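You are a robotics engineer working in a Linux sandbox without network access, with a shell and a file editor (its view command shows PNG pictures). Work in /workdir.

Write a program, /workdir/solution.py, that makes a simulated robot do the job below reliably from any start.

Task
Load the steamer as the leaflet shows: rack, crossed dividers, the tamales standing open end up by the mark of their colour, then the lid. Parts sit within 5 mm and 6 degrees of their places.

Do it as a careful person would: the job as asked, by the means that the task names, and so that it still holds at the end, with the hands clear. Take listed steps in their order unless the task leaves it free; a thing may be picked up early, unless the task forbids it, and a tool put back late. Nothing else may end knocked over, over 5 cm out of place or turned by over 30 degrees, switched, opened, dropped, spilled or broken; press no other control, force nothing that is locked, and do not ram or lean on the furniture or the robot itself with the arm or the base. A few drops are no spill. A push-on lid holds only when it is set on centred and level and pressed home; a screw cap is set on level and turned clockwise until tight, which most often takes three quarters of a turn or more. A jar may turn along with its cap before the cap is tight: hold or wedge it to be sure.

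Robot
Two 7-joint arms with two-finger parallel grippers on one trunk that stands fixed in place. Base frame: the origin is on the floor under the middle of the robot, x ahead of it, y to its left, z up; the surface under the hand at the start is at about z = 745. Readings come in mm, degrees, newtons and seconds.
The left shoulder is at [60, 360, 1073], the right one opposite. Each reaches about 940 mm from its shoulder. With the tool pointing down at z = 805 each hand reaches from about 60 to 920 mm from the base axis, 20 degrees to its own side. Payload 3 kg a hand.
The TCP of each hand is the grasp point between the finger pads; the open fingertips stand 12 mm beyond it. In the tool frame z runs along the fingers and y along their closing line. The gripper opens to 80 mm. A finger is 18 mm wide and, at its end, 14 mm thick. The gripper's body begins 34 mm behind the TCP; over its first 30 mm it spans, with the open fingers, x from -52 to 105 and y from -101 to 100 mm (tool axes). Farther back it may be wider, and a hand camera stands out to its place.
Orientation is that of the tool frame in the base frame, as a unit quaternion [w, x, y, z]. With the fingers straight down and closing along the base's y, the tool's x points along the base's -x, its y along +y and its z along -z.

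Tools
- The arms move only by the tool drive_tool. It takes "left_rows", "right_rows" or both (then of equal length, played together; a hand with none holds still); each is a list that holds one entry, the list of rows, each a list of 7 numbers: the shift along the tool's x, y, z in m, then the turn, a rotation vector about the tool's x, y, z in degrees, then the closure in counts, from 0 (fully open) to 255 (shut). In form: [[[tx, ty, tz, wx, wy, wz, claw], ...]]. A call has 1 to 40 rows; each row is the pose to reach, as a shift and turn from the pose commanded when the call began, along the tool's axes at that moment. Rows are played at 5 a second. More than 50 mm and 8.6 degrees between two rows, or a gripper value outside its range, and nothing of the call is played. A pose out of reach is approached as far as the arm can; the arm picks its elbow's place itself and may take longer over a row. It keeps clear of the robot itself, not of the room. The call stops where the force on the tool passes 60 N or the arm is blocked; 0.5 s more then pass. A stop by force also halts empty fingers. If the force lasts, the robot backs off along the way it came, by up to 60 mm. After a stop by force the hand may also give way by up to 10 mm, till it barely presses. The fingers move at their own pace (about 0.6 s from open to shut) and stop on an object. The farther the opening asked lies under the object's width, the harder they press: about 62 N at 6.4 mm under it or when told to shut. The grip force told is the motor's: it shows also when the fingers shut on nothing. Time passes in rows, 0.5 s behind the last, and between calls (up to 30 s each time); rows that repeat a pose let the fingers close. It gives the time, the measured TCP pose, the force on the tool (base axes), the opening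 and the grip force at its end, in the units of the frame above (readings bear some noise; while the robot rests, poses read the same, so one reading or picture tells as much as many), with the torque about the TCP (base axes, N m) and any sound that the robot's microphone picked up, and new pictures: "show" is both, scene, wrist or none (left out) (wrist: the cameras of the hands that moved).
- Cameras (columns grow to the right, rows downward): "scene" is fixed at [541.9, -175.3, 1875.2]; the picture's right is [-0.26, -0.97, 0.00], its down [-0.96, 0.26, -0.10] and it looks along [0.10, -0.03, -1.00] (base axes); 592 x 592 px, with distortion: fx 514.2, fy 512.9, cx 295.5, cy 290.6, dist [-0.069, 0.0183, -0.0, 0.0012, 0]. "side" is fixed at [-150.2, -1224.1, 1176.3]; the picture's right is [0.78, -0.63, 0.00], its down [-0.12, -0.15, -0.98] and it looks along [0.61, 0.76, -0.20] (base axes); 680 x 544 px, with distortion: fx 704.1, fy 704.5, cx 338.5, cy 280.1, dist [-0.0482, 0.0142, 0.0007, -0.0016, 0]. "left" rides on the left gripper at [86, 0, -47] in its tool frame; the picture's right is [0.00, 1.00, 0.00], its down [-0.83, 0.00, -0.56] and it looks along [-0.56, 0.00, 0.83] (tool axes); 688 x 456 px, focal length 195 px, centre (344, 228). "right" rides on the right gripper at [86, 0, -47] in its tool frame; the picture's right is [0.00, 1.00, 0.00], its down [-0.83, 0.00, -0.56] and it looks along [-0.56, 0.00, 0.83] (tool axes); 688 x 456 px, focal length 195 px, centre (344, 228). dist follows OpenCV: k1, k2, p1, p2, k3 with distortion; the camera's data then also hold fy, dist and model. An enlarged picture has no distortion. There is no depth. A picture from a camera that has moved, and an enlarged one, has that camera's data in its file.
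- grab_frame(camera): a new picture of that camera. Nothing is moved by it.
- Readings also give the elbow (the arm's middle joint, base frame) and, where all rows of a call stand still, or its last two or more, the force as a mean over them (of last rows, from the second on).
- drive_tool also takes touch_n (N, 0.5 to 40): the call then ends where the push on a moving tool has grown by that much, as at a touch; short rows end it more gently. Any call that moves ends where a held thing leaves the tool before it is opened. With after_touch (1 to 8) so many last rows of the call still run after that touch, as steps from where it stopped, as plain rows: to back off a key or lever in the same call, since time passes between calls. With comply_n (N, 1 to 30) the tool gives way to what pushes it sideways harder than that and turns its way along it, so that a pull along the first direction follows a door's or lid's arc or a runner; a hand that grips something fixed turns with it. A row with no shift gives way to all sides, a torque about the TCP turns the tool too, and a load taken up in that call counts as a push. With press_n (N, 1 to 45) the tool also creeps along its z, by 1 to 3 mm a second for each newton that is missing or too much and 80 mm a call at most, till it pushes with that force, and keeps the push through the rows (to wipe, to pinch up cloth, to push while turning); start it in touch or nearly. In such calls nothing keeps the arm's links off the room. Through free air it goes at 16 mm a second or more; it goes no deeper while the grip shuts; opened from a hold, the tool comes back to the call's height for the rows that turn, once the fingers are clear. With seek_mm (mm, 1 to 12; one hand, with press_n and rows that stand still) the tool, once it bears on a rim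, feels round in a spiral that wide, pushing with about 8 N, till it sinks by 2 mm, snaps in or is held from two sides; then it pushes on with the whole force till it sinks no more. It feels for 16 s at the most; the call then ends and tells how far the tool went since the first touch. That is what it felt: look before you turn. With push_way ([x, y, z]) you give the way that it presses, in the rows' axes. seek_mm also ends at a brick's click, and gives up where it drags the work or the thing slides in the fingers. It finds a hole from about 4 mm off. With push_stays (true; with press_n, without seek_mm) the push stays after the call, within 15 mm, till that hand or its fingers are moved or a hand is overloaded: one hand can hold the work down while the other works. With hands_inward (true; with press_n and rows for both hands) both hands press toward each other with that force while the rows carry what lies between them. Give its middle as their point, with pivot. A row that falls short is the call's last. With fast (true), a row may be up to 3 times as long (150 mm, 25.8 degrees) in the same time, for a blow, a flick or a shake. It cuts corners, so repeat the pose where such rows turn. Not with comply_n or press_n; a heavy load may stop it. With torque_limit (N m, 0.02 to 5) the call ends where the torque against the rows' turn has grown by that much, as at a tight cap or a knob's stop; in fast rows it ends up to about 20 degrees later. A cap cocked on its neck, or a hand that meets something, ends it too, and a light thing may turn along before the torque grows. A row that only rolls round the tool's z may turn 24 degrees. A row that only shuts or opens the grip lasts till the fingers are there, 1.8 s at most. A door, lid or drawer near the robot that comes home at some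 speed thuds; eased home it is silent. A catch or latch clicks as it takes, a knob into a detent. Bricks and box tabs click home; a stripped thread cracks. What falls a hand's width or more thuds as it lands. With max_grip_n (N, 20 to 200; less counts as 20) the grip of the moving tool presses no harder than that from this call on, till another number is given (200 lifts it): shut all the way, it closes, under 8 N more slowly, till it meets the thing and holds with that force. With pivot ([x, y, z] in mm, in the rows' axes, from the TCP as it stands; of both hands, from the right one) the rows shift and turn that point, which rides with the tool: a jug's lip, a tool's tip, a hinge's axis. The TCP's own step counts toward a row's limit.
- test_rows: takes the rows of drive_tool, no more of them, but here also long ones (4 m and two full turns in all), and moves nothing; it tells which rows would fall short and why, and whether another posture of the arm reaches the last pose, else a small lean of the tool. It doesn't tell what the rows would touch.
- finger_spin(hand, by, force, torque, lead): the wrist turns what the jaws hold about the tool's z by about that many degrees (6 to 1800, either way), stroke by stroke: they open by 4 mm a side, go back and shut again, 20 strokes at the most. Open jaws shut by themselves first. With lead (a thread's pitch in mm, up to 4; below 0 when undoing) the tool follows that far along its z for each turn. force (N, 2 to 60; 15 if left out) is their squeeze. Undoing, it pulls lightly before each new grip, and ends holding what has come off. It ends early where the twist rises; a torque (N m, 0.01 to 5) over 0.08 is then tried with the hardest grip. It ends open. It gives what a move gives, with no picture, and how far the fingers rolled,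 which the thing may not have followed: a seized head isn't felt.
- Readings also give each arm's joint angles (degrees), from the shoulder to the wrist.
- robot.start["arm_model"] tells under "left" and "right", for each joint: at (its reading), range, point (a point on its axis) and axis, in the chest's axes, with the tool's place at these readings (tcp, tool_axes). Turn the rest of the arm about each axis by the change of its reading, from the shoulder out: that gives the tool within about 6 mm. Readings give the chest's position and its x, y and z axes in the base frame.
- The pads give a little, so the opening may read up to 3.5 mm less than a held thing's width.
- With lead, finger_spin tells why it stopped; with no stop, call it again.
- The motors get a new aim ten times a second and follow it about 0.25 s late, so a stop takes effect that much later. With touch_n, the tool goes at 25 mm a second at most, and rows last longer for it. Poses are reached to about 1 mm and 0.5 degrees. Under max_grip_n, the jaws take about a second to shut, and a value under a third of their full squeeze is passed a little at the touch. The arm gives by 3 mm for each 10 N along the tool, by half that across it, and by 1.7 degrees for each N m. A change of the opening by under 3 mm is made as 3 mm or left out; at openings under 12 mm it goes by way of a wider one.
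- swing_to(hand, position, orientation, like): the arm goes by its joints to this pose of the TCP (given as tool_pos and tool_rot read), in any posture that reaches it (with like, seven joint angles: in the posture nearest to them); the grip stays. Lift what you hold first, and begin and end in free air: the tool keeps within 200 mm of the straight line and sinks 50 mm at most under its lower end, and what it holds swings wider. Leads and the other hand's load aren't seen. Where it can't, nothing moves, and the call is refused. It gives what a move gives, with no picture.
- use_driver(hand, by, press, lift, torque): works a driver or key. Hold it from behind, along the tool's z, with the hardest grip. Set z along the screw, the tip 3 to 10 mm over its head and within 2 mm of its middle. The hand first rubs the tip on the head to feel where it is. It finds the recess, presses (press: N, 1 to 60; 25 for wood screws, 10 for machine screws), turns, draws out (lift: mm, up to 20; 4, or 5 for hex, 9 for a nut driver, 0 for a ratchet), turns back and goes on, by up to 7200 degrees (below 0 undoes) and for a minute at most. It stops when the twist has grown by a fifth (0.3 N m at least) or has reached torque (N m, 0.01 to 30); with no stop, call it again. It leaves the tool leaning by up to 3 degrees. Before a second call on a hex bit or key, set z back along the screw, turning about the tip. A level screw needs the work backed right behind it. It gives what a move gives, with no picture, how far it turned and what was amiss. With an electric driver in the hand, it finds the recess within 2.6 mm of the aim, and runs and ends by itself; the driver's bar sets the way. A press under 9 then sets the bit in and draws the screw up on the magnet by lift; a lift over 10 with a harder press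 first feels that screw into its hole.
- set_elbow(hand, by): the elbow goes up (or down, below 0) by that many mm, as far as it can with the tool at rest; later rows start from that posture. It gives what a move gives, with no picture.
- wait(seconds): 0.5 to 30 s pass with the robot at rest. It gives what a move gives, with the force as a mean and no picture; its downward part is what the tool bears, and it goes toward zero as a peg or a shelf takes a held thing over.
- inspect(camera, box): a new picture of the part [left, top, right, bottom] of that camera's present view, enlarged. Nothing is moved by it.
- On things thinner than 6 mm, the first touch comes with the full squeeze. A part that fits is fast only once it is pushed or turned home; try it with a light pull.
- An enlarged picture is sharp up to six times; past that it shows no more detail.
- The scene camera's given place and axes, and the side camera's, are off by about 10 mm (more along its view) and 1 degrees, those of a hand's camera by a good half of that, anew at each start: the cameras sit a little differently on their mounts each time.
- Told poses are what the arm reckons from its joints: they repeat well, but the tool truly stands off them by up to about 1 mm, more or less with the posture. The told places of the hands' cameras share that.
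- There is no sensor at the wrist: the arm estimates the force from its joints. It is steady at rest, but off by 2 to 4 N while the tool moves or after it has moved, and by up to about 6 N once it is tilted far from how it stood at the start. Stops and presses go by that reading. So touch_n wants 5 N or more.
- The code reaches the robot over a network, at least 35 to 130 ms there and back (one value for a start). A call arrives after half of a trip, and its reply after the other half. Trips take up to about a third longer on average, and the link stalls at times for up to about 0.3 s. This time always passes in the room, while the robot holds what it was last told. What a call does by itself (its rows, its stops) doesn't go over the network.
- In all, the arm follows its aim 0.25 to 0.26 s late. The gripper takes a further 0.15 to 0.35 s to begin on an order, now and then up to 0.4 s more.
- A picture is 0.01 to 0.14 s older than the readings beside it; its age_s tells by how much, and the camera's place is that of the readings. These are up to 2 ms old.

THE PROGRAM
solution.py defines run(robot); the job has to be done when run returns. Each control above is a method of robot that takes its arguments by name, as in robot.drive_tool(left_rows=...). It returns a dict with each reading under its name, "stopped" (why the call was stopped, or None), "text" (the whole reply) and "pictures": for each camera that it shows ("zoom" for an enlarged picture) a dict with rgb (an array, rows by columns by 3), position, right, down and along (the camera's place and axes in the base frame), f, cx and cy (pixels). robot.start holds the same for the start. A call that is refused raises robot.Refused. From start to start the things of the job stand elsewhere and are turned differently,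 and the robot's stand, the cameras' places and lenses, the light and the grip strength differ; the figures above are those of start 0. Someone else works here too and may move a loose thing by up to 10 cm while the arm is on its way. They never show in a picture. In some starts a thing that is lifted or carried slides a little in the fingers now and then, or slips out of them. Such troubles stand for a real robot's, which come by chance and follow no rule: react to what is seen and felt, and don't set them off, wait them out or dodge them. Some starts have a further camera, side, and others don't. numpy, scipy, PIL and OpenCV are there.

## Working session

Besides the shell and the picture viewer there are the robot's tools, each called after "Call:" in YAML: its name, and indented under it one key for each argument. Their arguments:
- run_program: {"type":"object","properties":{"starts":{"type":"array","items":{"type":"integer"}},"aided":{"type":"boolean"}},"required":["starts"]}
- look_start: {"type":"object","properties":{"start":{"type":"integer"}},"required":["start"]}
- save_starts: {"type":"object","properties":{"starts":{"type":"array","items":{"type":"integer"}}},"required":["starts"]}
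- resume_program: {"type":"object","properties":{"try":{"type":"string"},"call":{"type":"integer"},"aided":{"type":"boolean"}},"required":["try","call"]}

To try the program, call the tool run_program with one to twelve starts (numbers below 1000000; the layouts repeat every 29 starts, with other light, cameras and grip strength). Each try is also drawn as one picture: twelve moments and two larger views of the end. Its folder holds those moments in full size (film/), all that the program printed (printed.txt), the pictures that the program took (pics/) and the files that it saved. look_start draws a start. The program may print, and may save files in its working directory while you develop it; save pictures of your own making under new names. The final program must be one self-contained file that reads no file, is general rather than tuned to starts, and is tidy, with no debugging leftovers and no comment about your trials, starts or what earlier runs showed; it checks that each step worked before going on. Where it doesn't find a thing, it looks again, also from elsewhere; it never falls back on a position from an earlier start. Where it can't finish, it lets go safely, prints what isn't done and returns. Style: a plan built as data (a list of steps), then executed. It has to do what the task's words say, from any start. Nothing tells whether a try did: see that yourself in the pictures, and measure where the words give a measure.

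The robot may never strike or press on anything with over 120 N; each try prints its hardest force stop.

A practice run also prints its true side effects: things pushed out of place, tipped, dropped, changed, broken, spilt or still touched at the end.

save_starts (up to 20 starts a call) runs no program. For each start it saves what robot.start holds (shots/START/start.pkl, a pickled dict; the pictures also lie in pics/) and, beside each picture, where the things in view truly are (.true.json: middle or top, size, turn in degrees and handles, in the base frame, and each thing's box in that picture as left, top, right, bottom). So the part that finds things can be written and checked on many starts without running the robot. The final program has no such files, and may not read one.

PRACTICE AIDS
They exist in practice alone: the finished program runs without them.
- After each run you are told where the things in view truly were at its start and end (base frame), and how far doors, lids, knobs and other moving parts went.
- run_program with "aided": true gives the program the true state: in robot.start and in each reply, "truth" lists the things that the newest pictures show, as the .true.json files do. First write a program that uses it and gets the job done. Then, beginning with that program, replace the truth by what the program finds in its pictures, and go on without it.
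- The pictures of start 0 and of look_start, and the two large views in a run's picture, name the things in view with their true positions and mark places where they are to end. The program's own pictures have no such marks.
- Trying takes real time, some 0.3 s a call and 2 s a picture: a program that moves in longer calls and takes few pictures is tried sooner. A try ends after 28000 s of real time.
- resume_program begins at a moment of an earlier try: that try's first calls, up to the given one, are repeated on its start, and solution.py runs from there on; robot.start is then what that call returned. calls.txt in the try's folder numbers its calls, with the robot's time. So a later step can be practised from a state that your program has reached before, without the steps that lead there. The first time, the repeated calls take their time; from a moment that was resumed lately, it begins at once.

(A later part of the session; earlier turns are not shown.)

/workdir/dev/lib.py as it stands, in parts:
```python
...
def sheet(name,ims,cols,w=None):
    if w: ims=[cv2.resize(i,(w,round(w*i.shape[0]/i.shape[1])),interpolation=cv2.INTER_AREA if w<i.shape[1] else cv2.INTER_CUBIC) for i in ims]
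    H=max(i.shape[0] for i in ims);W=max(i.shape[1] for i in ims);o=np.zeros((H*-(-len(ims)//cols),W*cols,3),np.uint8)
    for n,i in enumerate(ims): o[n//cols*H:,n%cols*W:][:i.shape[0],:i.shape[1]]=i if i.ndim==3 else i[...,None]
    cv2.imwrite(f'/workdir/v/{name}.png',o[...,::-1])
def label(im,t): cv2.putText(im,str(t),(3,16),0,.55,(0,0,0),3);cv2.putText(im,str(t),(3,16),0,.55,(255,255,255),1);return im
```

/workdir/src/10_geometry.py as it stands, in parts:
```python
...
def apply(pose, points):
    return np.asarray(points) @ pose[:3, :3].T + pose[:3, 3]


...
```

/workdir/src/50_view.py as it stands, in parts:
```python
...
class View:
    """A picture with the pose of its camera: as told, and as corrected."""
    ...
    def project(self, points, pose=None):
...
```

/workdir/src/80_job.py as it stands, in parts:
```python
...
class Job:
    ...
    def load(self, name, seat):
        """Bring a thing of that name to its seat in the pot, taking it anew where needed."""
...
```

```bash
cd /workdir; cat src/50_view.py src/80_job.py; cat dev/log.py
```

```text
# ---------------------------------------------------------------------------
# Pictures
# ---------------------------------------------------------------------------

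class View:
    """A picture with the pose of its camera: as told, and as corrected."""

    def __init__(self, camera, picture, correction):
        self.camera, self.rgb = camera, np.asarray(picture["rgb"])
        self.told = shift(*picture["position"])
        axes = np.transpose([picture["right"], picture["down"], picture["along"]])
        self.told[:3, :3] = Rotation.from_matrix(axes).as_matrix()
        self.pose = self.told @ correction
        self.focal = np.array([picture["f"], picture.get("fy", picture["f"])])
        self.centre = np.array([picture["cx"], picture["cy"]])
        self.distortion = picture.get("dist")
        self.size = np.array(self.rgb.shape[1::-1])

    def project(self, points, pose=None):
        own = apply(inv(self.pose if pose is None else pose), points)
        flat = own[..., :2] / np.maximum(own[..., 2:], 5)
        if self.distortion is not None:
            k1, k2, p1, p2, k3 = self.distortion
            r2 = dot(flat, flat)[..., None]
            flat = (flat * (1 + r2 * (k1 + r2 * (k2 + r2 * k3)) + 2 * flat @ [[p2], [p1]])
                    + r2 * [p2, p1])
        return flat * self.focal + self.centre


class Camera:
    def __init__(self, robot, name, arm=None):
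        self.robot, self.name, self.arm = robot, name, arm
        self.correction = np.eye(4)
        self.first = self.whole()
        self.mount = inv(self.carrier()) @ self.first.told

    def carrier(self):
        return self.arm.pose if self.arm else np.eye(4)

    def whole(self):
        picture = self.robot.grab_frame(camera=self.name)["pictures"][self.name]
        return View(self.name, picture, self.correction)

    def look_at(self, points):
        """A picture, enlarged as far as it still holds the points."""
        size = self.first.size
        pixels = self.first.project(points, self.carrier() @ self.mount @ self.correction)
        pixels = np.clip(pixels.reshape(-1, 2), 0, size)
        half = max(np.max(np.ptp(pixels, axis=0) / size), 1 / 6) * size / 2
        if half[0] > 0.45 * size[0]:
            return self.whole()
        middle = np.clip((pixels.min(axis=0) + pixels.max(axis=0)) / 2, half, size - half)
        corners = np.r_[middle - half, middle + half].astype(int).tolist()
        picture = self.robot.inspect(camera=self.name, box=corners)["pictures"]["zoom"]
        return View(self.name, picture, self.correction)

    def look(self, *things, margin=15):
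        return self.look_at(np.concatenate([thing.hull(margin) for thing in things]))


# ---------------------------------------------------------------------------
# The job
# ---------------------------------------------------------------------------

ATTEMPTS = 3  # at each step

Step = namedtuple("Step", "words action details")


class Job:
    def __init__(self, robot):
        self.arms = {side: Arm(robot, side) for side in SHOULDERS}
        self.eyes = Eyes(robot, self.arms)
        self.bench = None

    def park(self, arm):
        """Hold the hand in front of its shoulder, its camera facing the pot."""
        if not arm.parked:
            place = SHOULDERS[arm.side] * [1, 1.05, 1] + [290, 0, 15]
            yaw = heading(place_of(self.bench.pot.pose) - place)
            arm.travel(self.bench, tool_pose(place, 0.8 * yaw, -15))
            arm.parked = True

    def use(self, side):
        for other in self.arms.values():
            if other.side != side:
                self.park(other)
        return self.arms[side]

    def survey(self):
        self.bench = self.eyes.survey(self)

    def slide_pot(self):
        bench, pot = self.bench, self.bench.pot
        goal = loading_spot(bench)
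        if gap(pot.pose, goal) < 6:
            return
        side, pick = best_slide(bench, goal)
        arm = self.use(side)
        self.approach(arm, pot, pick, 3.5)
        arm.grip(pot.squeeze)
        if not 1.5 < arm.width < 7:
            raise Setback("the fingers missed the pot's rim")
        way = (place_of(goal) - place_of(pot.pose)) * [1, 1, 0]
        arm.go(shift(*way) @ arm.aim, pace=8, touch_n=28)
        pot.pose = shift(*way) @ pot.pose
        arm.release()
        arm.go(raised(arm.aim, 75), pace=20)
        self.eyes.measure(pot, [self.eyes.look(arm, pot)])
        if gap(pot.pose, goal) > 10:
            raise Setback("the pot did not follow")

    def approach(self, arm, thing, pick, width):
        """Bring the open fingers round a thing, by what the hand's camera shows of it."""
        hold = inv(thing.pose) @ pick
        arm.rise(self.bench)
        arm.open_to(width + APPROACH_PLAY)
        arm.travel(self.bench, raised(pick, 60))
        views = []
        for height in (22, 0):
            views.append(self.eyes.look(arm, thing))
            self.eyes.measure(thing, views)
            if gap(thing.pose @ hold, pick) > 8:
                raise Setback("the %s is not where it was" % thing.name)
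            arm.go(raised(thing.pose @ hold, height), pace=12, touch_n=8)
        self.eyes.measure(thing, views + [self.eyes.look(arm, thing)])
        arm.settle(thing.pose @ hold, touch_n=8)

    def take(self, thing, move):
        arm = self.use(move.side)
        self.approach(arm, thing, move.pick, move.grasp.width)
        hold = inv(thing.pose) @ arm.pose
        arm.grip(thing.squeeze)
        if abs(arm.width - move.grasp.width) > min(4, 0.6 * move.grasp.width):
            raise Setback("the fingers missed the %s" % thing.name)
        arm.held, arm.hold, thing.seat = thing, hold, None
        arm.go(raised(arm.aim, 35), pace=10)
        self.eyes.measure_held(arm)
        return arm

    def release_pose(self, arm, target, falls):
        """The pose in which the held thing is let go, over its target."""
        grasp = Grasp(arm.hold, arm.width, 0)
        cost, _, tool = best_release(self.bench, arm.side, arm.held, [(target, 0.0, falls)], grasp)
        if cost == np.inf:
            raise Setback("the %s cannot be set down as it is held" % arm.held.name)
        return tool @ inv(arm.hold)

    def set_aside(self, arm, target):
        thing = arm.held
        release = self.release_pose(arm, target, (1.0, 3.0))
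        arm.travel(self.bench, raised(release, 40) @ arm.hold)
        self.eyes.measure_held(arm)
        arm.settle(raised(release, 35) @ arm.hold)
        arm.try_go(release @ arm.hold, pace=5, touch_n=6)
        arm.release()
        arm.go(raised(arm.aim, 50), pace=15)
        self.eyes.measure(thing, [self.eyes.look(arm, thing)])

    def set_in(self, arm, seat):
        bench, pot, thing = self.bench, self.bench.pot, arm.held
        for _ in range(3):
            before = pot.pose
            release = inv(pot.pose) @ self.release_pose(arm, pot.pose @ seat, thing.falls)
            entry = raised(release, pot.scale * (pot.height + 8) - release[2, 3])
            over = raised(pot.pose @ entry @ arm.hold, 14)
            if thing.radius > 60 and not isinstance(thing, Divider):
                beside = np.array([over @ shift(y=y) for y in (-190, 190)])
                beside = np.concatenate([shift(-back) @ beside for back in (0, 40, 80, 120)])
                arm.travel(bench, beside[np.argmax(room_at(bench, arm.side, beside, 30, [thing]) > 1.5)])
                self.eyes.measure_held(arm, pot)
            arm.travel(bench, over)
            self.eyes.measure_held(arm, pot)
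            if gap(before, pot.pose) < 4:
                break
        arm.settle(pot.pose @ entry @ arm.hold)
        self.eyes.measure_held(arm, pot)
        arm.try_go(pot.pose @ release @ arm.hold, pace=7, touch_n=6)
        self.eyes.measure_held(arm, pot)
        if thing.pose[2, 3] > (pot.pose @ release)[2, 3] + 4:
            print("stuck", thing.pose[2, 3] - (pot.pose @ release)[2, 3])
        arm.release()
        thing.pose = moved_to(thing.pose, place_of(pot.pose @ seat))
        arm.go(raised(arm.aim, 60), pace=15)
        self.eyes.measure(thing, [self.eyes.look(arm, pot)])
        thing.seat = seat

    def load(self, name, seat):
        """Bring a thing of that name to its seat in the pot, taking it anew where needed."""
        bench = self.bench
        for _ in range(4):
            place = bench.pot.pose @ seat
            loose = [thing for thing in bench.named(name) if thing.seat is None]
            thing = min(loose, key=lambda one: best_moves(
                bench, one, [one.pose], [(place, 0.0, one.falls)])[0].cost)
            move = next_move(bench, thing, place)
            if move.cost == np.inf:
                raise GiveUp("no grasp brings the %s to its place" % name)
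            arm = self.take(thing, move)
            if np.allclose(move.target, place):
                return self.set_in(arm, seat)
            self.set_aside(arm, move.target)

    def recover(self):
        for arm in self.arms.values():
            if not arm.parked:
                if arm.held and arm.width > 1:
                    raise GiveUp("still held")
                if arm.opening == 0:
                    arm.release()
                self.park(arm)
        self.eyes.look_again(self)

    def do(self, step):
        for attempt in range(ATTEMPTS):
            try:
                if attempt:
                    self.recover()
                return step.action(self, *step.details)
            except Setback as setback:
                print("%s: %s" % (step.words, setback))
        raise GiveUp("it failed %d times" % ATTEMPTS)


def make_plan(pot):
    parts = pot.part_seats()
    plan = [Step("slide the pot within reach", Job.slide_pot, ())]
    for name in ("rack", "lower divider", "upper divider"):
        plan.append(Step("put in the " + name, Job.load, (name, parts[name])))
    for colour in pot.marks:
        for number, seat in enumerate(pot.tamal_seats(colour), 1):
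            plan.append(Step("stand %s tamal %d" % (colour, number), Job.load, (colour + " tamal", seat)))
    plan.append(Step("put on the lid", Job.load, ("lid", parts["lid"])))
    return plan


def run(robot):
    job = Job(robot)
    job.survey()
    for step in make_plan(job.bench.pot):
        try:
            job.do(step)
        except GiveUp as why:
            print("not done:", step.words, why)
            return
    job.recover()


# ---- development logging ----
import pickle, sys, time
LOG = open('log.txt', 'w')
np.set_printoptions(precision=1, suppress=True, linewidth=220)
def note(*a):
    print(*a, file=LOG, flush=True)
class Spy:
    def __init__(s, robot):
        s.robot = robot; s.start = robot.start; s.Refused = robot.Refused; s.n = 0; s.job = None; s.focus = None
    def __getattr__(s, name):
        def call(**kw):
            r = getattr(s.robot, name)(**kw); s.n += 1; s.last = r
            f = sys._getframe(1); st = []
            while f: st.append(f.f_code.co_name); f = f.f_back
            st = [x for x in st[:st.index('_run') if '_run' in st else None] if x not in ('drive', 'try_go', 'go', 'do', 'load', 'look_at', 'look', 'whole', 'run', '<module>', '_app', '_run_code', '_run_module_as_main')][:3]
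            if name in ('inspect', 'grab_frame'):
                p = dict(r['pictures']['zoom' if name == 'inspect' else kw['camera']]); rgb = p.pop('rgb'); j = s.job
                p.update(cam=kw['camera'], truth=r.get('truth'), stack=st, png=cv2.imencode('.png', rgb)[1])
                if j:
                    p['arms'] = {k: (a.pose, a.width, a.held and j.bench.things.index(a.held), a.hold) for k, a in j.arms.items()}
                    p['corr'] = {k: c.correction for k, c in j.eyes.cameras.items()}
                    if j.bench: p['bench'] = (j.bench.pose, j.bench.scale, [(t.name, t.pose, t.seat) for t in j.bench.things]); p['focus'] = getattr(s, 'focus', None)
                pickle.dump(p, open('p%04d.pkl' % s.n, 'wb')); note(s.n, name, kw['camera'], *st)
            else:
                side = kw.get('hand') or ('left' if 'left_rows' in kw else 'right')
                extra = [l[:110] for l in r['text'].split('\n') if l.strip() and not l.startswith(('left_', 'right_', 'chest', 'time_s', 'truth')) and 'joints allow' not in l and 'stops so' not in l]
                note(s.n, r['time_s'], side[0], *st, np.array(r[side + '_tool_pos']), 'F', np.array(r[side + '_wrist_force']), 'w', r[side + '_gripper_width'], 'q', np.round(r[side + '_joint angles']).astype(int), *extra)
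                if r['stopped'] or any('ound' in e or 'thud' in e for e in extra): print('  !', s.n, side, *st, np.array(r[side + '_wrist_force']), [e[:50] for e in extra][:2])
            return r
        return call
_job_init = Job.__init__
def _init(self, robot):
    _job_init(self, robot); robot.job = self
Job.__init__ = _init
_approach = Job.approach
def _app(self, arm, thing, *a):
    SPY.focus = self.bench.things.index(thing); note('== approach', thing.name, arm.side, 'lean', round(180 - lean_of(a[0])))
    return _approach(self, arm, thing, *a)
Job.approach = _app
_run = run
def run(robot):
    global SPY
    SPY = Spy(robot)
    _run(SPY)
```

```bash
cd /workdir; cat dev/stub.py dev/truthworld.py dev/lib.py dev/ed.py; ls runs; ls runs/015_start0 | head -30; ls shots/0 shots/0/pics
```

```text
class Eyes:
    def __init__(self, robot, arms):
        self.robot = robot; self.arms = arms
        self.cameras = {n: Camera(robot, n, arms.get(n)) for n in ('scene', 'left', 'right')}
    def tag(self, v):
        v.truth = self.robot.last['truth']; return v
    def survey(self, job):
        seen = {(t['name'], tuple(t['centre'])): t for t in self.robot.start['truth']}
        job.bench = self.bench = b = true_bench(list(seen.values()))
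        for side, sg in (('right', -1), ('left', 1)):
            arm = job.use(side)
            for x, y, z, yaw in ((-260, 250, 260, 0), (-120, 225, 250, 0), (-210, 110, 250, 0)):
                c = np.array([tool_pose(place_of(b.at(x - d, sg * y, z)), yaw) for d in range(0, 200, 15)])
                arm.travel(b, c[np.argmax(room_at(b, side, c, 80) > 2)]); self.cameras[side].whole()
                if x == -260: self.cameras[side].look_at(apply(arm.pose, grid((-14, 14), (-62, 62), (-12, 16))))
        job.recover()
        return b
    def look(self, arm, *things):
        return self.tag(self.cameras[arm.side].look(*things))
    def find(self, thing, T):
        c = [t for t in T if t['name'].endswith(thing.name)]
        return min(c, key=lambda t: norm(t['centre'] - thing.middle(thing.pose)), default=None)
    def measure(self, thing, views):
        if thing.name == 'lid':
            v = views[-1]; top = thing.pose @ shift(z=38 * thing.scale); g = grid(np.arange(-40, 40, .5), np.arange(-40, 40, .5), [0])
            uv = v.project(apply(top, g)).astype(np.float32).reshape(160, 160, 2)
            m = cv2.remap(v.rgb, uv, None, 1, borderMode=cv2.BORDER_REPLICATE).astype(np.float32); m = m[..., 0] * 2 - m[..., 2]
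            d = cv2.GaussianBlur(m, (0, 0), 16)[30:-30, 30:-30]; i = np.unravel_index(d.argmin(), d.shape); e = g.reshape(160, 160, 3)[30:-30, 30:-30][i]
            note('lid', e); thing.pose = thing.pose @ shift(*e) if len(views) == 1 else thing.pose; return
        t = self.find(thing, views[-1].truth)
        if t is None: raise Setback('no truth for ' + thing.name)
        e = t['centre'] - thing.middle(thing.pose); note('   truth', thing.name, e, t['tilt'], t['yaw'])
        if sys._getframe(1).f_code.co_name in ('set_in', 'set_aside'): print(thing.name[0], *e.round().astype(int), t['tilt'], end='; ')
        if norm(e) > 5 and thing.name == 'pot': print('\n pot moved', SPY.n, e, t['yaw'])
        elif norm(e) > 20: raise Setback('%s moved by %s at call %d' % (thing.name, e, SPY.n))
        thing.pose = shift(*e * [1, 1, abs(e[2]) > 2]) @ thing.pose
        if thing.name == 'pot': thing.pose = moved_to(true_pose(t, self.bench), place_of(thing.pose))
    def measure_held(self, arm, pot=None):
        thing = arm.held; v = self.look(arm, *([thing] + [pot] * bool(pot)))
        if pot and 'tamal' not in thing.name: self.cameras['left' if arm.side == 'right' else 'right'].look(thing, pot)
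        if pot and self.find(pot, v.truth): self.measure(pot, [v])
        t = self.find(thing, v.truth)
        if t:
            e = t['centre'] - thing.middle(thing.pose); note('   held', thing.name, e, t['tilt'], t['yaw'])
            if norm(e) > 2.5: print('\n  held', SPY.n, thing.name, 'tool', e @ arm.pose[:3, :3], t['tilt'], arm.width)
            if 1.5 < norm(e) < 25: thing.pose = shift(*e) @ thing.pose; arm.hold = inv(thing.pose) @ arm.pose
        if arm.width < 1: raise Setback('dropped %s %d' % (thing.name, SPY.n))
    def look_again(self, job):
        b = self.bench; v = self.tag(self.cameras['scene'].whole())
        for y in (200, -200): self.cameras['scene'].look_at(apply(b.pose, grid((-280, 110), (y - 250, y + 250), (0, 100))))
        self.cameras['scene'].look(b.pot, margin=30)
        T = list(v.truth)
        for thing in sorted([t for t in b.things if self.find(t, T)], key=lambda t: norm(self.find(t, T)['centre'] - t.middle(t.pose))):
            t = self.find(thing, T)
            if t is None: print('lost', thing.name); continue
            T.remove(t)
            if norm(t['centre'] - thing.middle(thing.pose)) > 4:
                print('  now', t['name'], apply(inv(b.pose), t['centre']).round(), t['tilt']); thing.pose = true_pose(t, b)
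                if t['tilt'] > 12: thing.seat = np.eye(4); raise RuntimeError("lying")


def true_pose(t, bench):
    c = np.array(t['centre'], float); h = t['size'][2] if t['tilt'] < 12 else max(t['size'])
    if 'tamal' in t['name']: h = 103 * bench.scale
    yaw = t['yaw'] + (90 if 'pot' in t['name'] else 0)
    if 'tamal' in t['name'] and t['tilt'] > 12:
        return moved_to(bench.pose, c) @ turn(x=-t['tilt']) @ shift(z=-h / 2)
    return shift(*c) @ turn(z=yaw) @ shift(z=-h / 2)


def true_bench(T):
    D = sorted([t for t in T if 'divider' in t['name']], key=lambda t: t['name'])
    lo, up = [np.array(t['centre']) for t in D]
    O = (lo + up) / 2; k = np.mean([D[0]['size'][0] / 162] + [max(t['size']) / 233.3 for t in T if 'pot' in t['name']])
    O[2] = np.mean([t['centre'][2] - k * h / 2 for t in T for n, h in (('pot', 150), ('rack', 52), ('divider', 93)) if n in t['name']] + [D[0]['foot_top_z'][0]])
    b = Bench(shift(*O) @ turn(z=heading(lo - up) - 90), k)
    for t in T:
        n = t['name'].replace('steamer ', '')
        b.things.append(Tamal(n.split()[0], true_pose(t, b), k) if 'tamal' in n else {'pot': Pot, 'rack': Rack}.get(n, Divider)(n, true_pose(t, b), k))
    b.things.append(Lid('lid', b.at(-2, -272), k))
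    return b
import glob,sys
sys.path.insert(0,'/workdir/dev')
for _f in sorted(glob.glob('/workdir/src/*.py'))+['/workdir/dev/truthworld.py']: exec(compile(open(_f).read(),_f,'exec'))
import pickle,time
np.set_printoptions(precision=2,suppress=True,linewidth=200)
def old(s,n,corr=np.eye(4)):
    p=pickle.load(open(f'/workdir/runs/011_start{s}/{n}.pkl','rb'));return View(p['cam'],p,corr)
def oldbench(s): return true_bench(pickle.load(open(f'/workdir/runs/011_start{s}/truth.pkl','rb')))
def dots(im,uv,c=(255,0,0),r=1):
    for u in np.reshape(uv,(-1,2)):
        if np.all(abs(u)<5000):
            if r: cv2.circle(im,tuple(np.round(u*16).astype(int).tolist()),int(16*r),c,-1,cv2.LINE_AA,4)
            elif 0<=u[0]<im.shape[1]-1 and 0<=u[1]<im.shape[0]-1: im[round(u[1]),round(u[0])]=c
    return im
def sheet(name,ims,cols,w=None):
    if w: ims=[cv2.resize(i,(w,round(w*i.shape[0]/i.shape[1])),interpolation=cv2.INTER_AREA if w<i.shape[1] else cv2.INTER_CUBIC) for i in ims]
    H=max(i.shape[0] for i in ims);W=max(i.shape[1] for i in ims);o=np.zeros((H*-(-len(ims)//cols),W*cols,3),np.uint8)
    for n,i in enumerate(ims): o[n//cols*H:,n%cols*W:][:i.shape[0],:i.shape[1]]=i if i.ndim==3 else i[...,None]
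    cv2.imwrite(f'/workdir/v/{name}.png',o[...,::-1])
def label(im,t): cv2.putText(im,str(t),(3,16),0,.55,(0,0,0),3);cv2.putText(im,str(t),(3,16),0,.55,(255,255,255),1);return im
def ed(p,*pairs):
    p='/workdir/'+p;s=open(p).read()
    for a,b in zip(pairs[::2],pairs[1::2]):
        if isinstance(a,tuple):
            i=s.index(a[0]);j=s.index(a[1],i+1) if a[1] else len(s);s=s[:i]+b+s[j:]
        else:
            assert s.count(a)>=1,('missing',a);s=s.replace(a,b)
    open(p,'w').write(s)
003_start0
004_start1
005_start1
005_start18
005_start24
006_start0
007_start0
008_start0
009_start0
010_start0
011_start0
011_start1
011_start18
011_start21
011_start23
011_start28
011_start4
011_start6
011_start7
011_start9
012_start0
013_start0
014_start28
014_start5
015_start0
015_start14
015_start18
015_start24
015_start3
015_start4
015_start5
015_start7
016_start3
016_start7
017_start3
017_start7
018_start14
018_start3
018_start32
018_start36
018_start7
019_start3
019_start32
020_start3
020_start61
020_start90
021_start3
021_start36
021_start43
021_start61
021_start90
022_start3
022_start36
022_start90
023_start36
023_start90
024_start36
024_start61
024_start90
025_start90
026_start90
027_start32
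027_start36
027_start61
027_start90
calls.txt
film
film.png
log.txt
p0001.pkl
p0002.pkl
p0003.pkl
p0007.pkl
p0008.pkl
p0010.pkl
p0012.pkl
p0015.pkl
p0016.pkl
p0018.pkl
p0020.pkl
p0022.pkl
p0023.pkl
p0024.pkl
p0025.pkl
p0028.pkl
p0030.pkl
p0032.pkl
p0038.pkl
p0043.pkl
p0044.pkl
p0045.pkl
p0046.pkl
p0050.pkl
p0051.pkl
p0052.pkl
shots/0:
pics
start.pkl

shots/0/pics:
000_left.json
000_left.png
000_left.true.json
000_right.json
000_right.png
000_right.true.json
000_scene.json
000_scene.png
000_scene.true.json
000_side.json
000_side.png
000_side.true.json
```

View /workdir/start0/pics/000_scene.png

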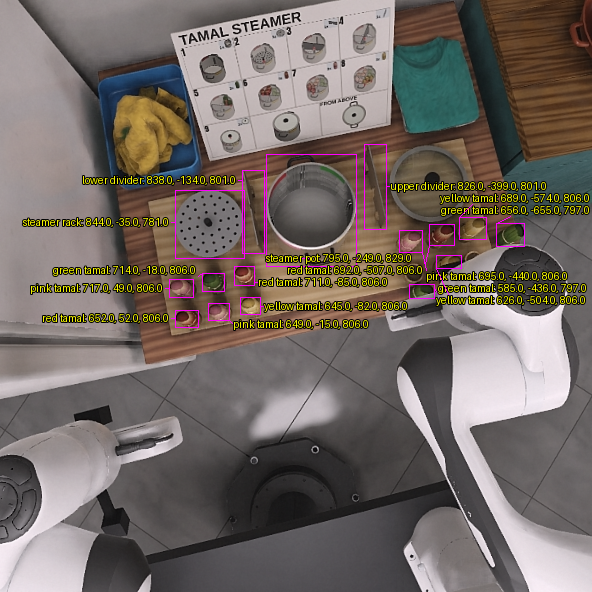

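```bash
cd /workdir; cat >> dev/lib.py <<'E'
def rec(run,n):
    p=pickle.load(open(f'/workdir/runs/{run}/p{n:04d}.pkl','rb'));p['rgb']=cv2.imdecode(p['png'],1);p['n']=n;return p
def recs(run):
    for f in sorted(glob.glob(f'/workdir/runs/{run}/p[0-9]*.pkl')): yield rec(run,int(f[-8:-4]))
E
cat > dev/t.py <<'E'
from lib import *
R=list(recs('015_start0'))
print([(p['n'],p['cam'][0],p['stack'][0][:9]) for p in R])
sheet('a1',[label(p['rgb'].copy(),p['n']) for p in R[3:15]],3,660)
E
cd dev; OMP_NUM_THREADS=1 python3 t.py; for d in ../runs/01[45]*; do echo $d $(ls $d/*.pkl | wc -l); done
```

```text
[(1, 's', '__init__'), (2, 'l', '__init__'), (3, 'r', '__init__'), (7, 'r', 'survey'), (8, 'r', 'survey'), (10, 'r', 'survey'), (12, 'r', 'survey'), (15, 'l', 'survey'), (16, 'l', 'survey'), (18, 'l', 'survey'), (20, 'l', 'survey'), (22, 's', 'look_agai'), (23, 's', 'look_agai'), (24, 's', 'look_agai'), (25, 's', 'look_agai'), (28, 'r', 'approach'), (30, 'r', 'approach'), (32, 'r', 'approach'), (38, 'r', 'slide_pot'), (43, 's', 'look_agai'), (44, 's', 'look_agai'), (45, 's', 'look_agai'), (46, 's', 'look_agai'), (50, 's', 'look_agai'), (51, 's', 'look_agai'), (52, 's', 'look_agai'), (53, 's', 'look_agai')]
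../runs/014_start28 448
../runs/014_start5 53
../runs/015_start0 27
../runs/015_start14 95
../runs/015_start18 61
../runs/015_start24 30
../runs/015_start3 90
../runs/015_start4 36
../runs/015_start5 78
../runs/015_start7 71
```

View /workdir/v/a1.png

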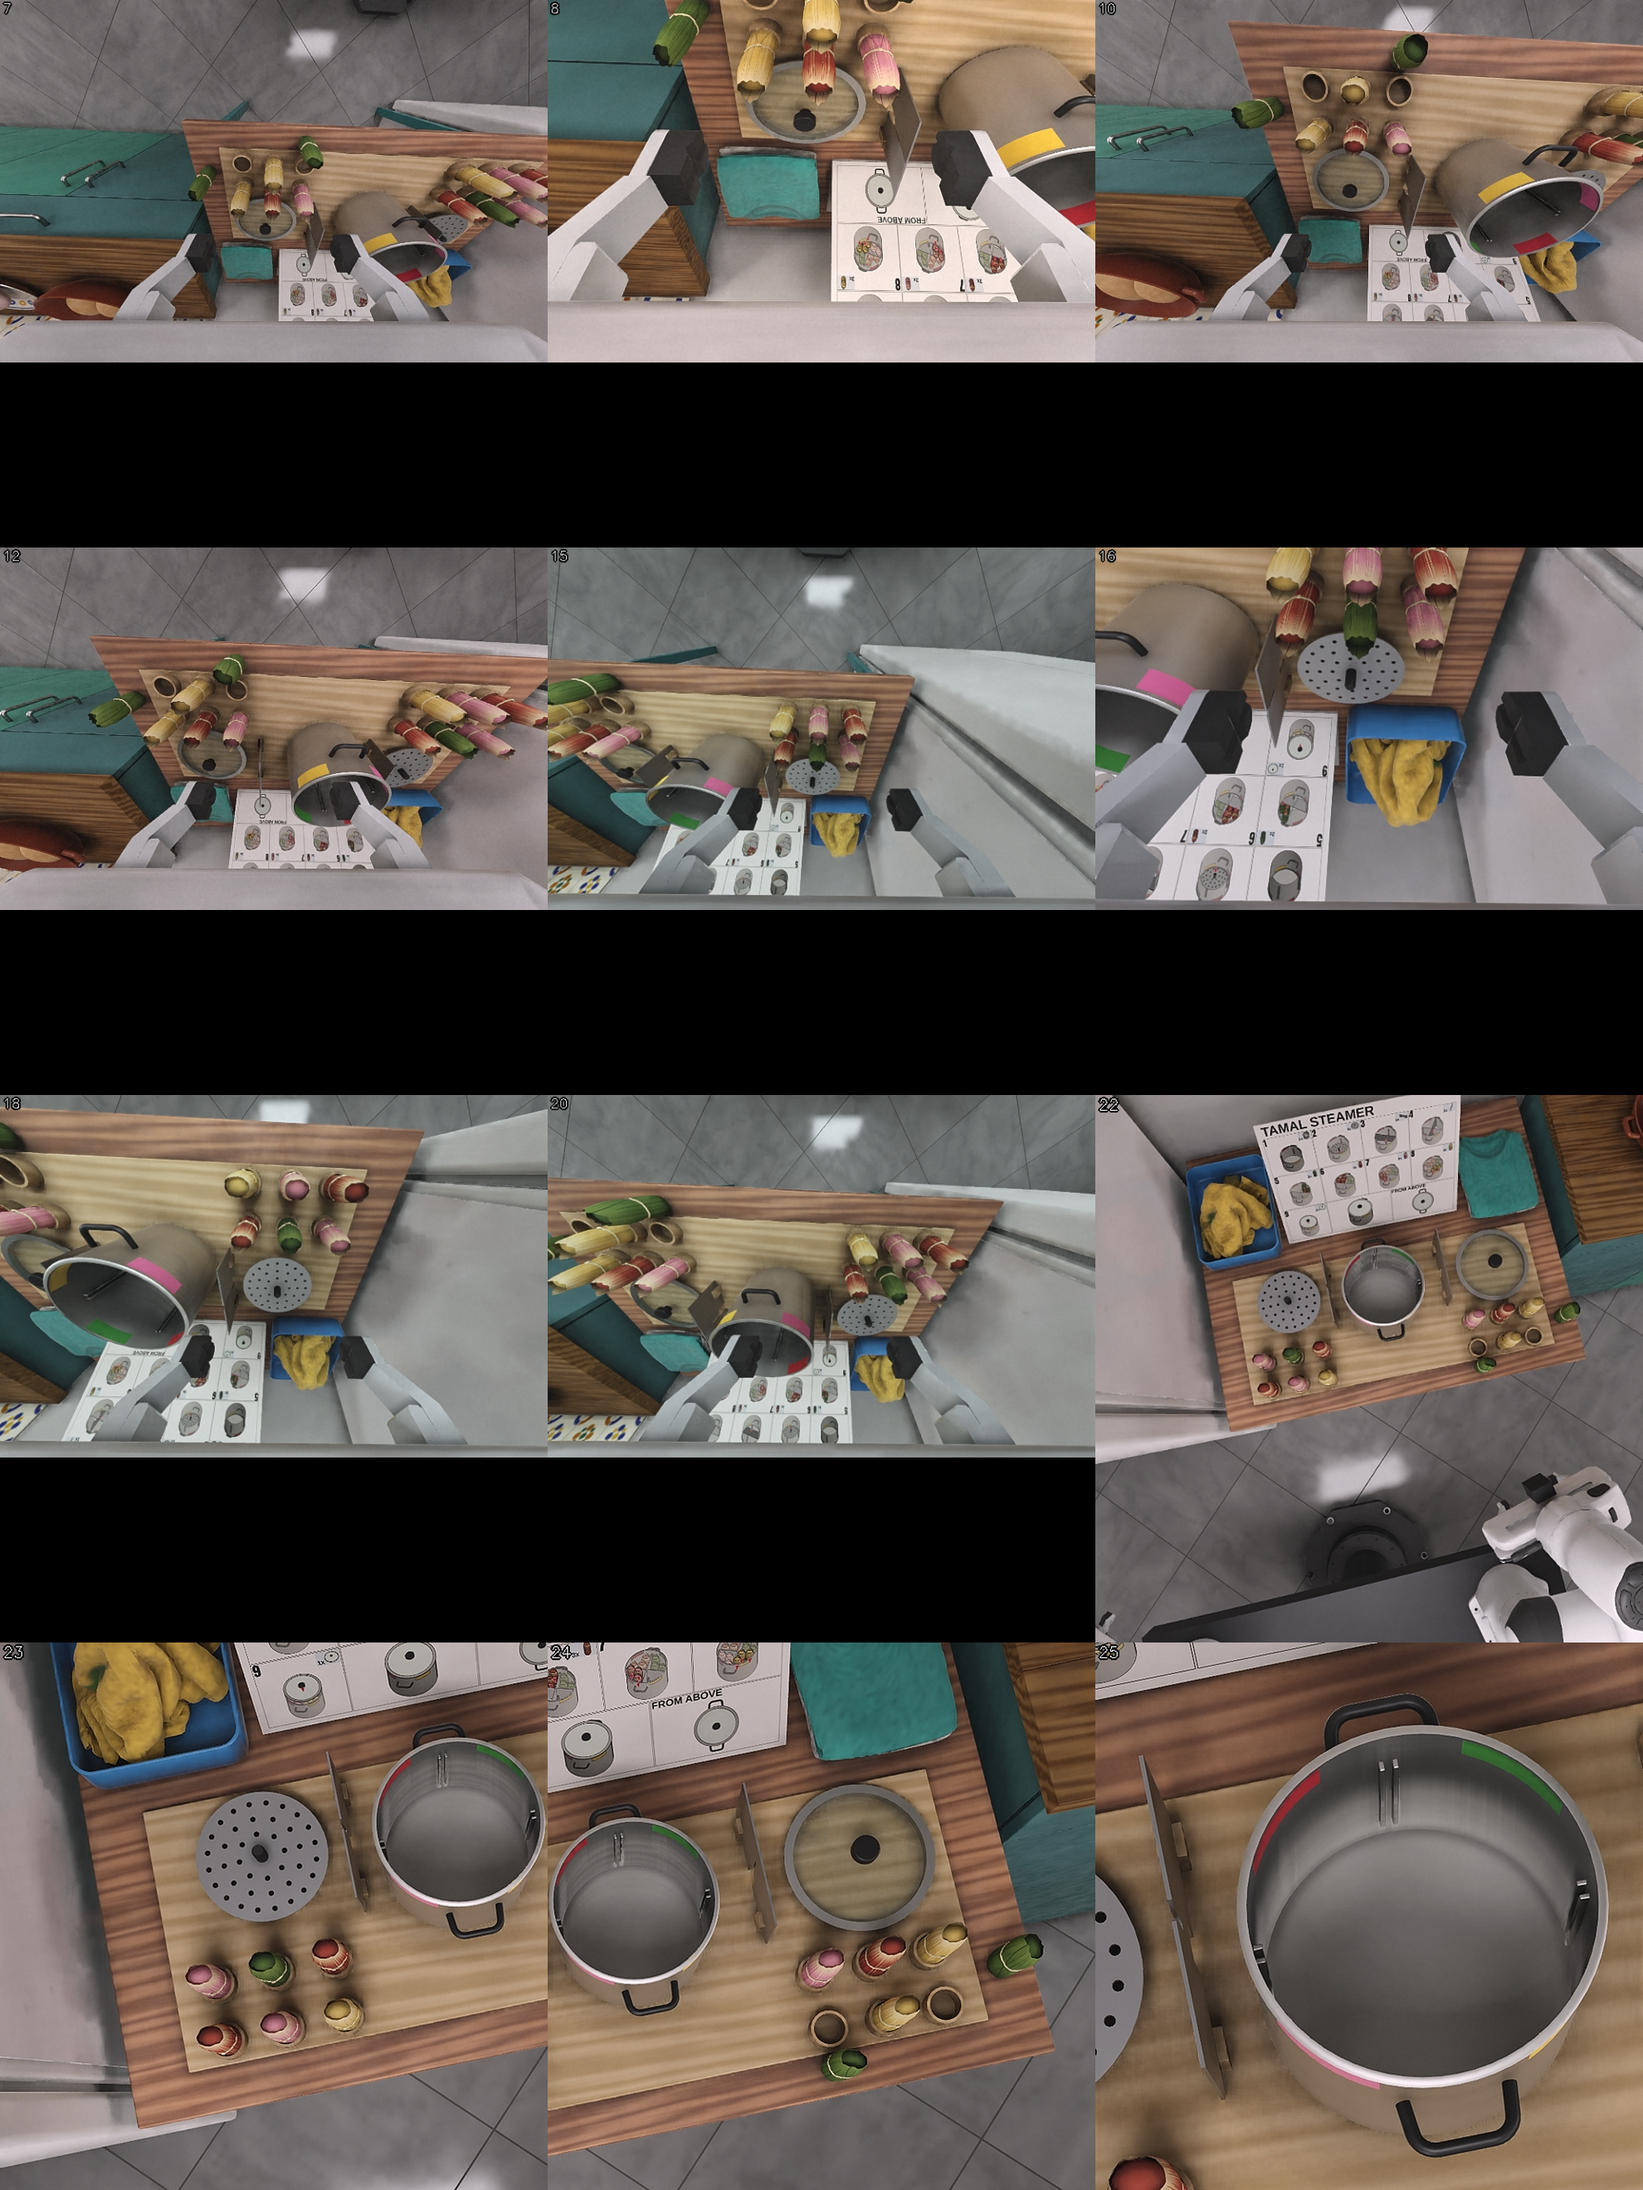

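```bash
cd /workdir; cat > dev/t.py <<'E'
from lib import *
R=list(recs('014_start28'))
print(' '.join('%d%s:%s'%(p['n'],p['cam'][0],p['stack'][0][:9]) for p in R[:90]))
W=[p for p in R[15:] if p['cam']!='scene']
sheet('a2',[label(p['rgb'].copy(),p['n']) for p in W[:40]],5,400)
E
cd dev; OMP_NUM_THREADS=1 python3 t.py
```

```text
1s:__init__ 2l:__init__ 3r:__init__ 12r:survey 13r:survey 17r:survey 21r:survey 28l:survey 29l:survey 33l:survey 37l:survey 41s:look_agai 42s:look_agai 43s:look_agai 44s:look_agai 50l:approach 55l:approach 60l:approach 69l:slide_pot 80s:look_agai 81s:look_agai 82s:look_agai 83s:look_agai 91s:look_agai 92s:look_agai 93s:look_agai 94s:look_agai 102s:look_agai 103s:look_agai 104s:look_agai 105s:look_agai 115s:look_agai 116s:look_agai 117s:look_agai 118s:look_agai 126s:look_agai 127s:look_agai 128s:look_agai 129s:look_agai 139s:look_agai 140s:look_agai 141s:look_agai 142s:look_agai 150s:look_agai 151s:look_agai 152s:look_agai 153s:look_agai 168r:approach 173r:approach 178r:approach 185r:measure_h 190r:measure_h 191l:measure_h 196r:measure_h 197l:measure_h 203r:measure_h 204l:measure_h 207r:set_in 211s:look_agai 212s:look_agai 213s:look_agai 214s:look_agai 220r:approach 225r:approach 230r:approach 237r:measure_h 241r:measure_h 242l:measure_h 247r:measure_h 248l:measure_h 254r:measure_h 255l:measure_h 258r:set_in 262s:look_agai 263s:look_agai 264s:look_agai 265s:look_agai 271r:approach 276r:approach 281r:approach 288r:measure_h 292r:measure_h 297r:measure_h 303r:measure_h 306r:set_in 310s:look_agai 311s:look_agai 312s:look_agai 313s:look_agai 319r:approach
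```

View /workdir/v/a2.png

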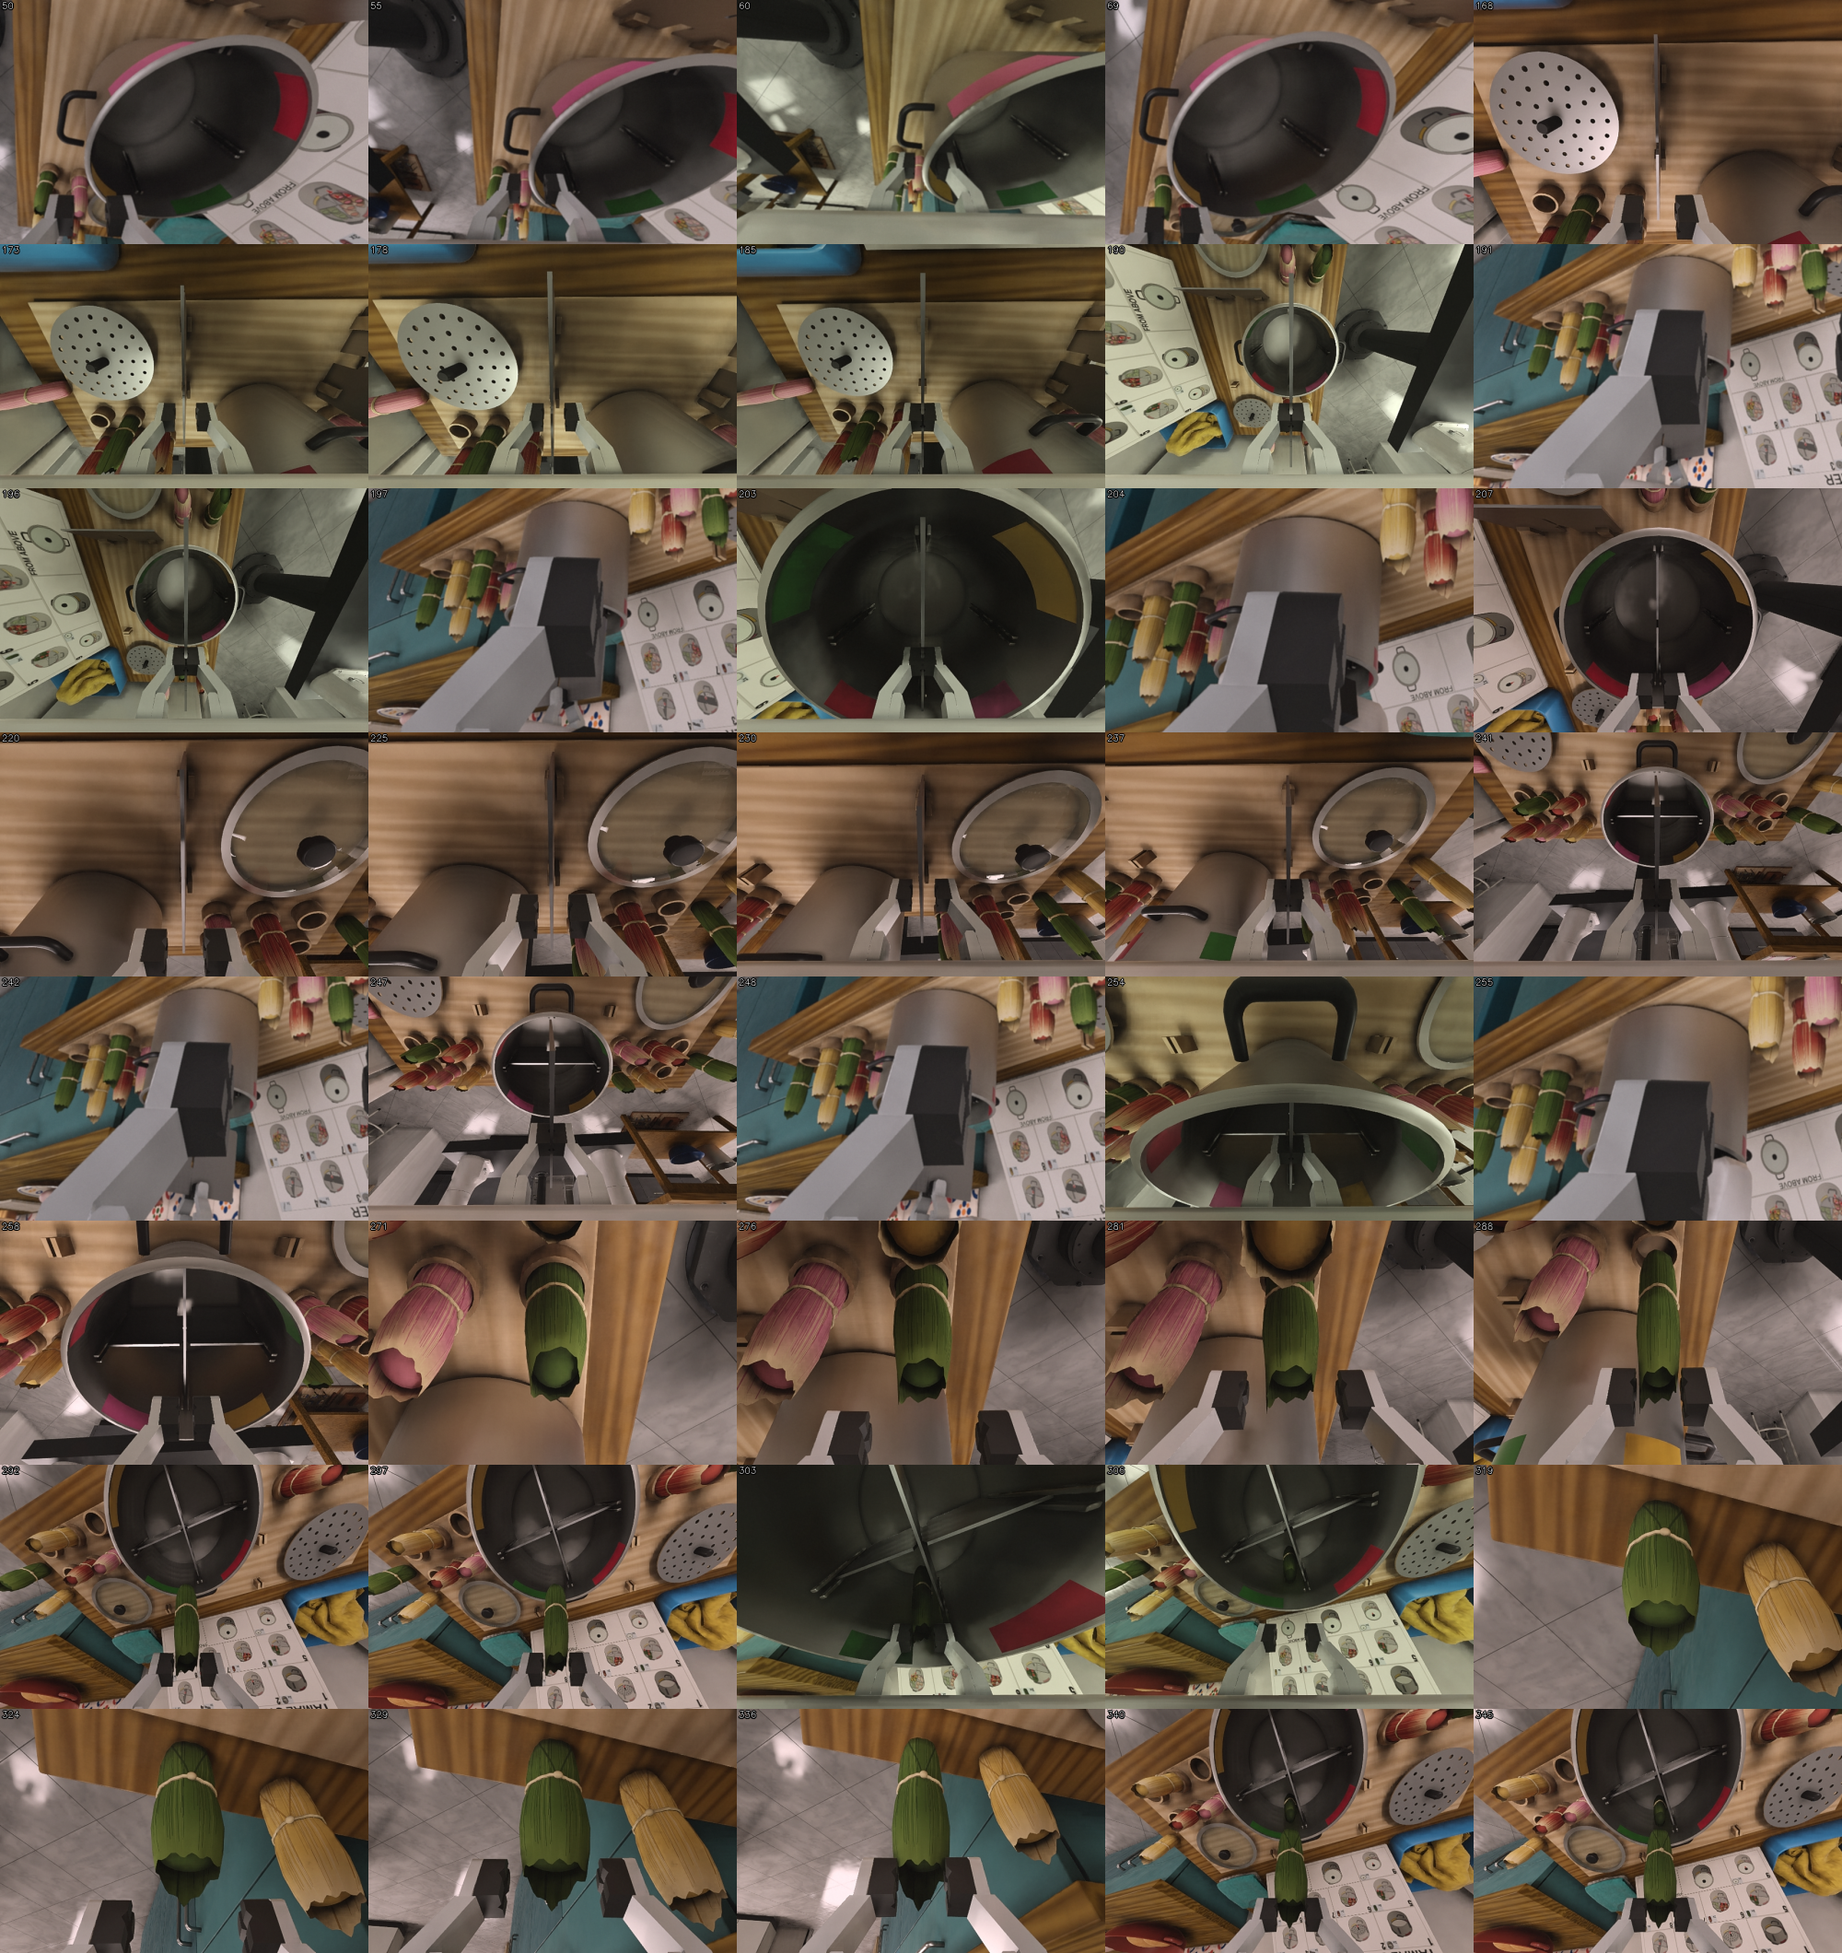

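```bash
cd /workdir; cat > dev/t.py <<'E'
from lib import *
ims=[]
for run in ['015_start0','015_start14','015_start7']:
  for p in recs(run):
    if p['stack'][0]=='survey' and p['f']>200:
        v=View(p['cam'],p,np.eye(4));pose=p['arms'][p['cam']][0]
        if not ims: print({k:v for k,v in p.items() if k not in('rgb','png','truth','bench','arms','corr')}, inv(pose)@v.told)
        for y in (-47,47):
            u=v.project(apply(pose,[0,y,3])).astype(int)
            ims.append(cv2.getRectSubPix(p['rgb'],(150,150),tuple(u.astype(float))))
    if p['n']>45:break
sheet('a3',ims[:12],4,420)
E
cd dev; OMP_NUM_THREADS=1 python3 t.py
```

```text
{'position': array([ 474.5, -504.8, 1061.2]), 'right': array([-0.,  1.,  0.]), 'down': array([0.83, 0.  , 0.56]), 'along': array([ 0.56,  0.  , -0.83]), 'f': 383.1, 'cx': 344.0, 'cy': 33.4, 'age_s': 0.073, 'cam': 'right', 'stack': ['survey', 'survey'], 'focus': None, 'n': 8} [[  0.    -0.83  -0.56  86.49]
 [  1.     0.     0.    -0.6 ]
 [ -0.    -0.56   0.83 -46.53]
 [  0.     0.     0.     1.  ]]
```

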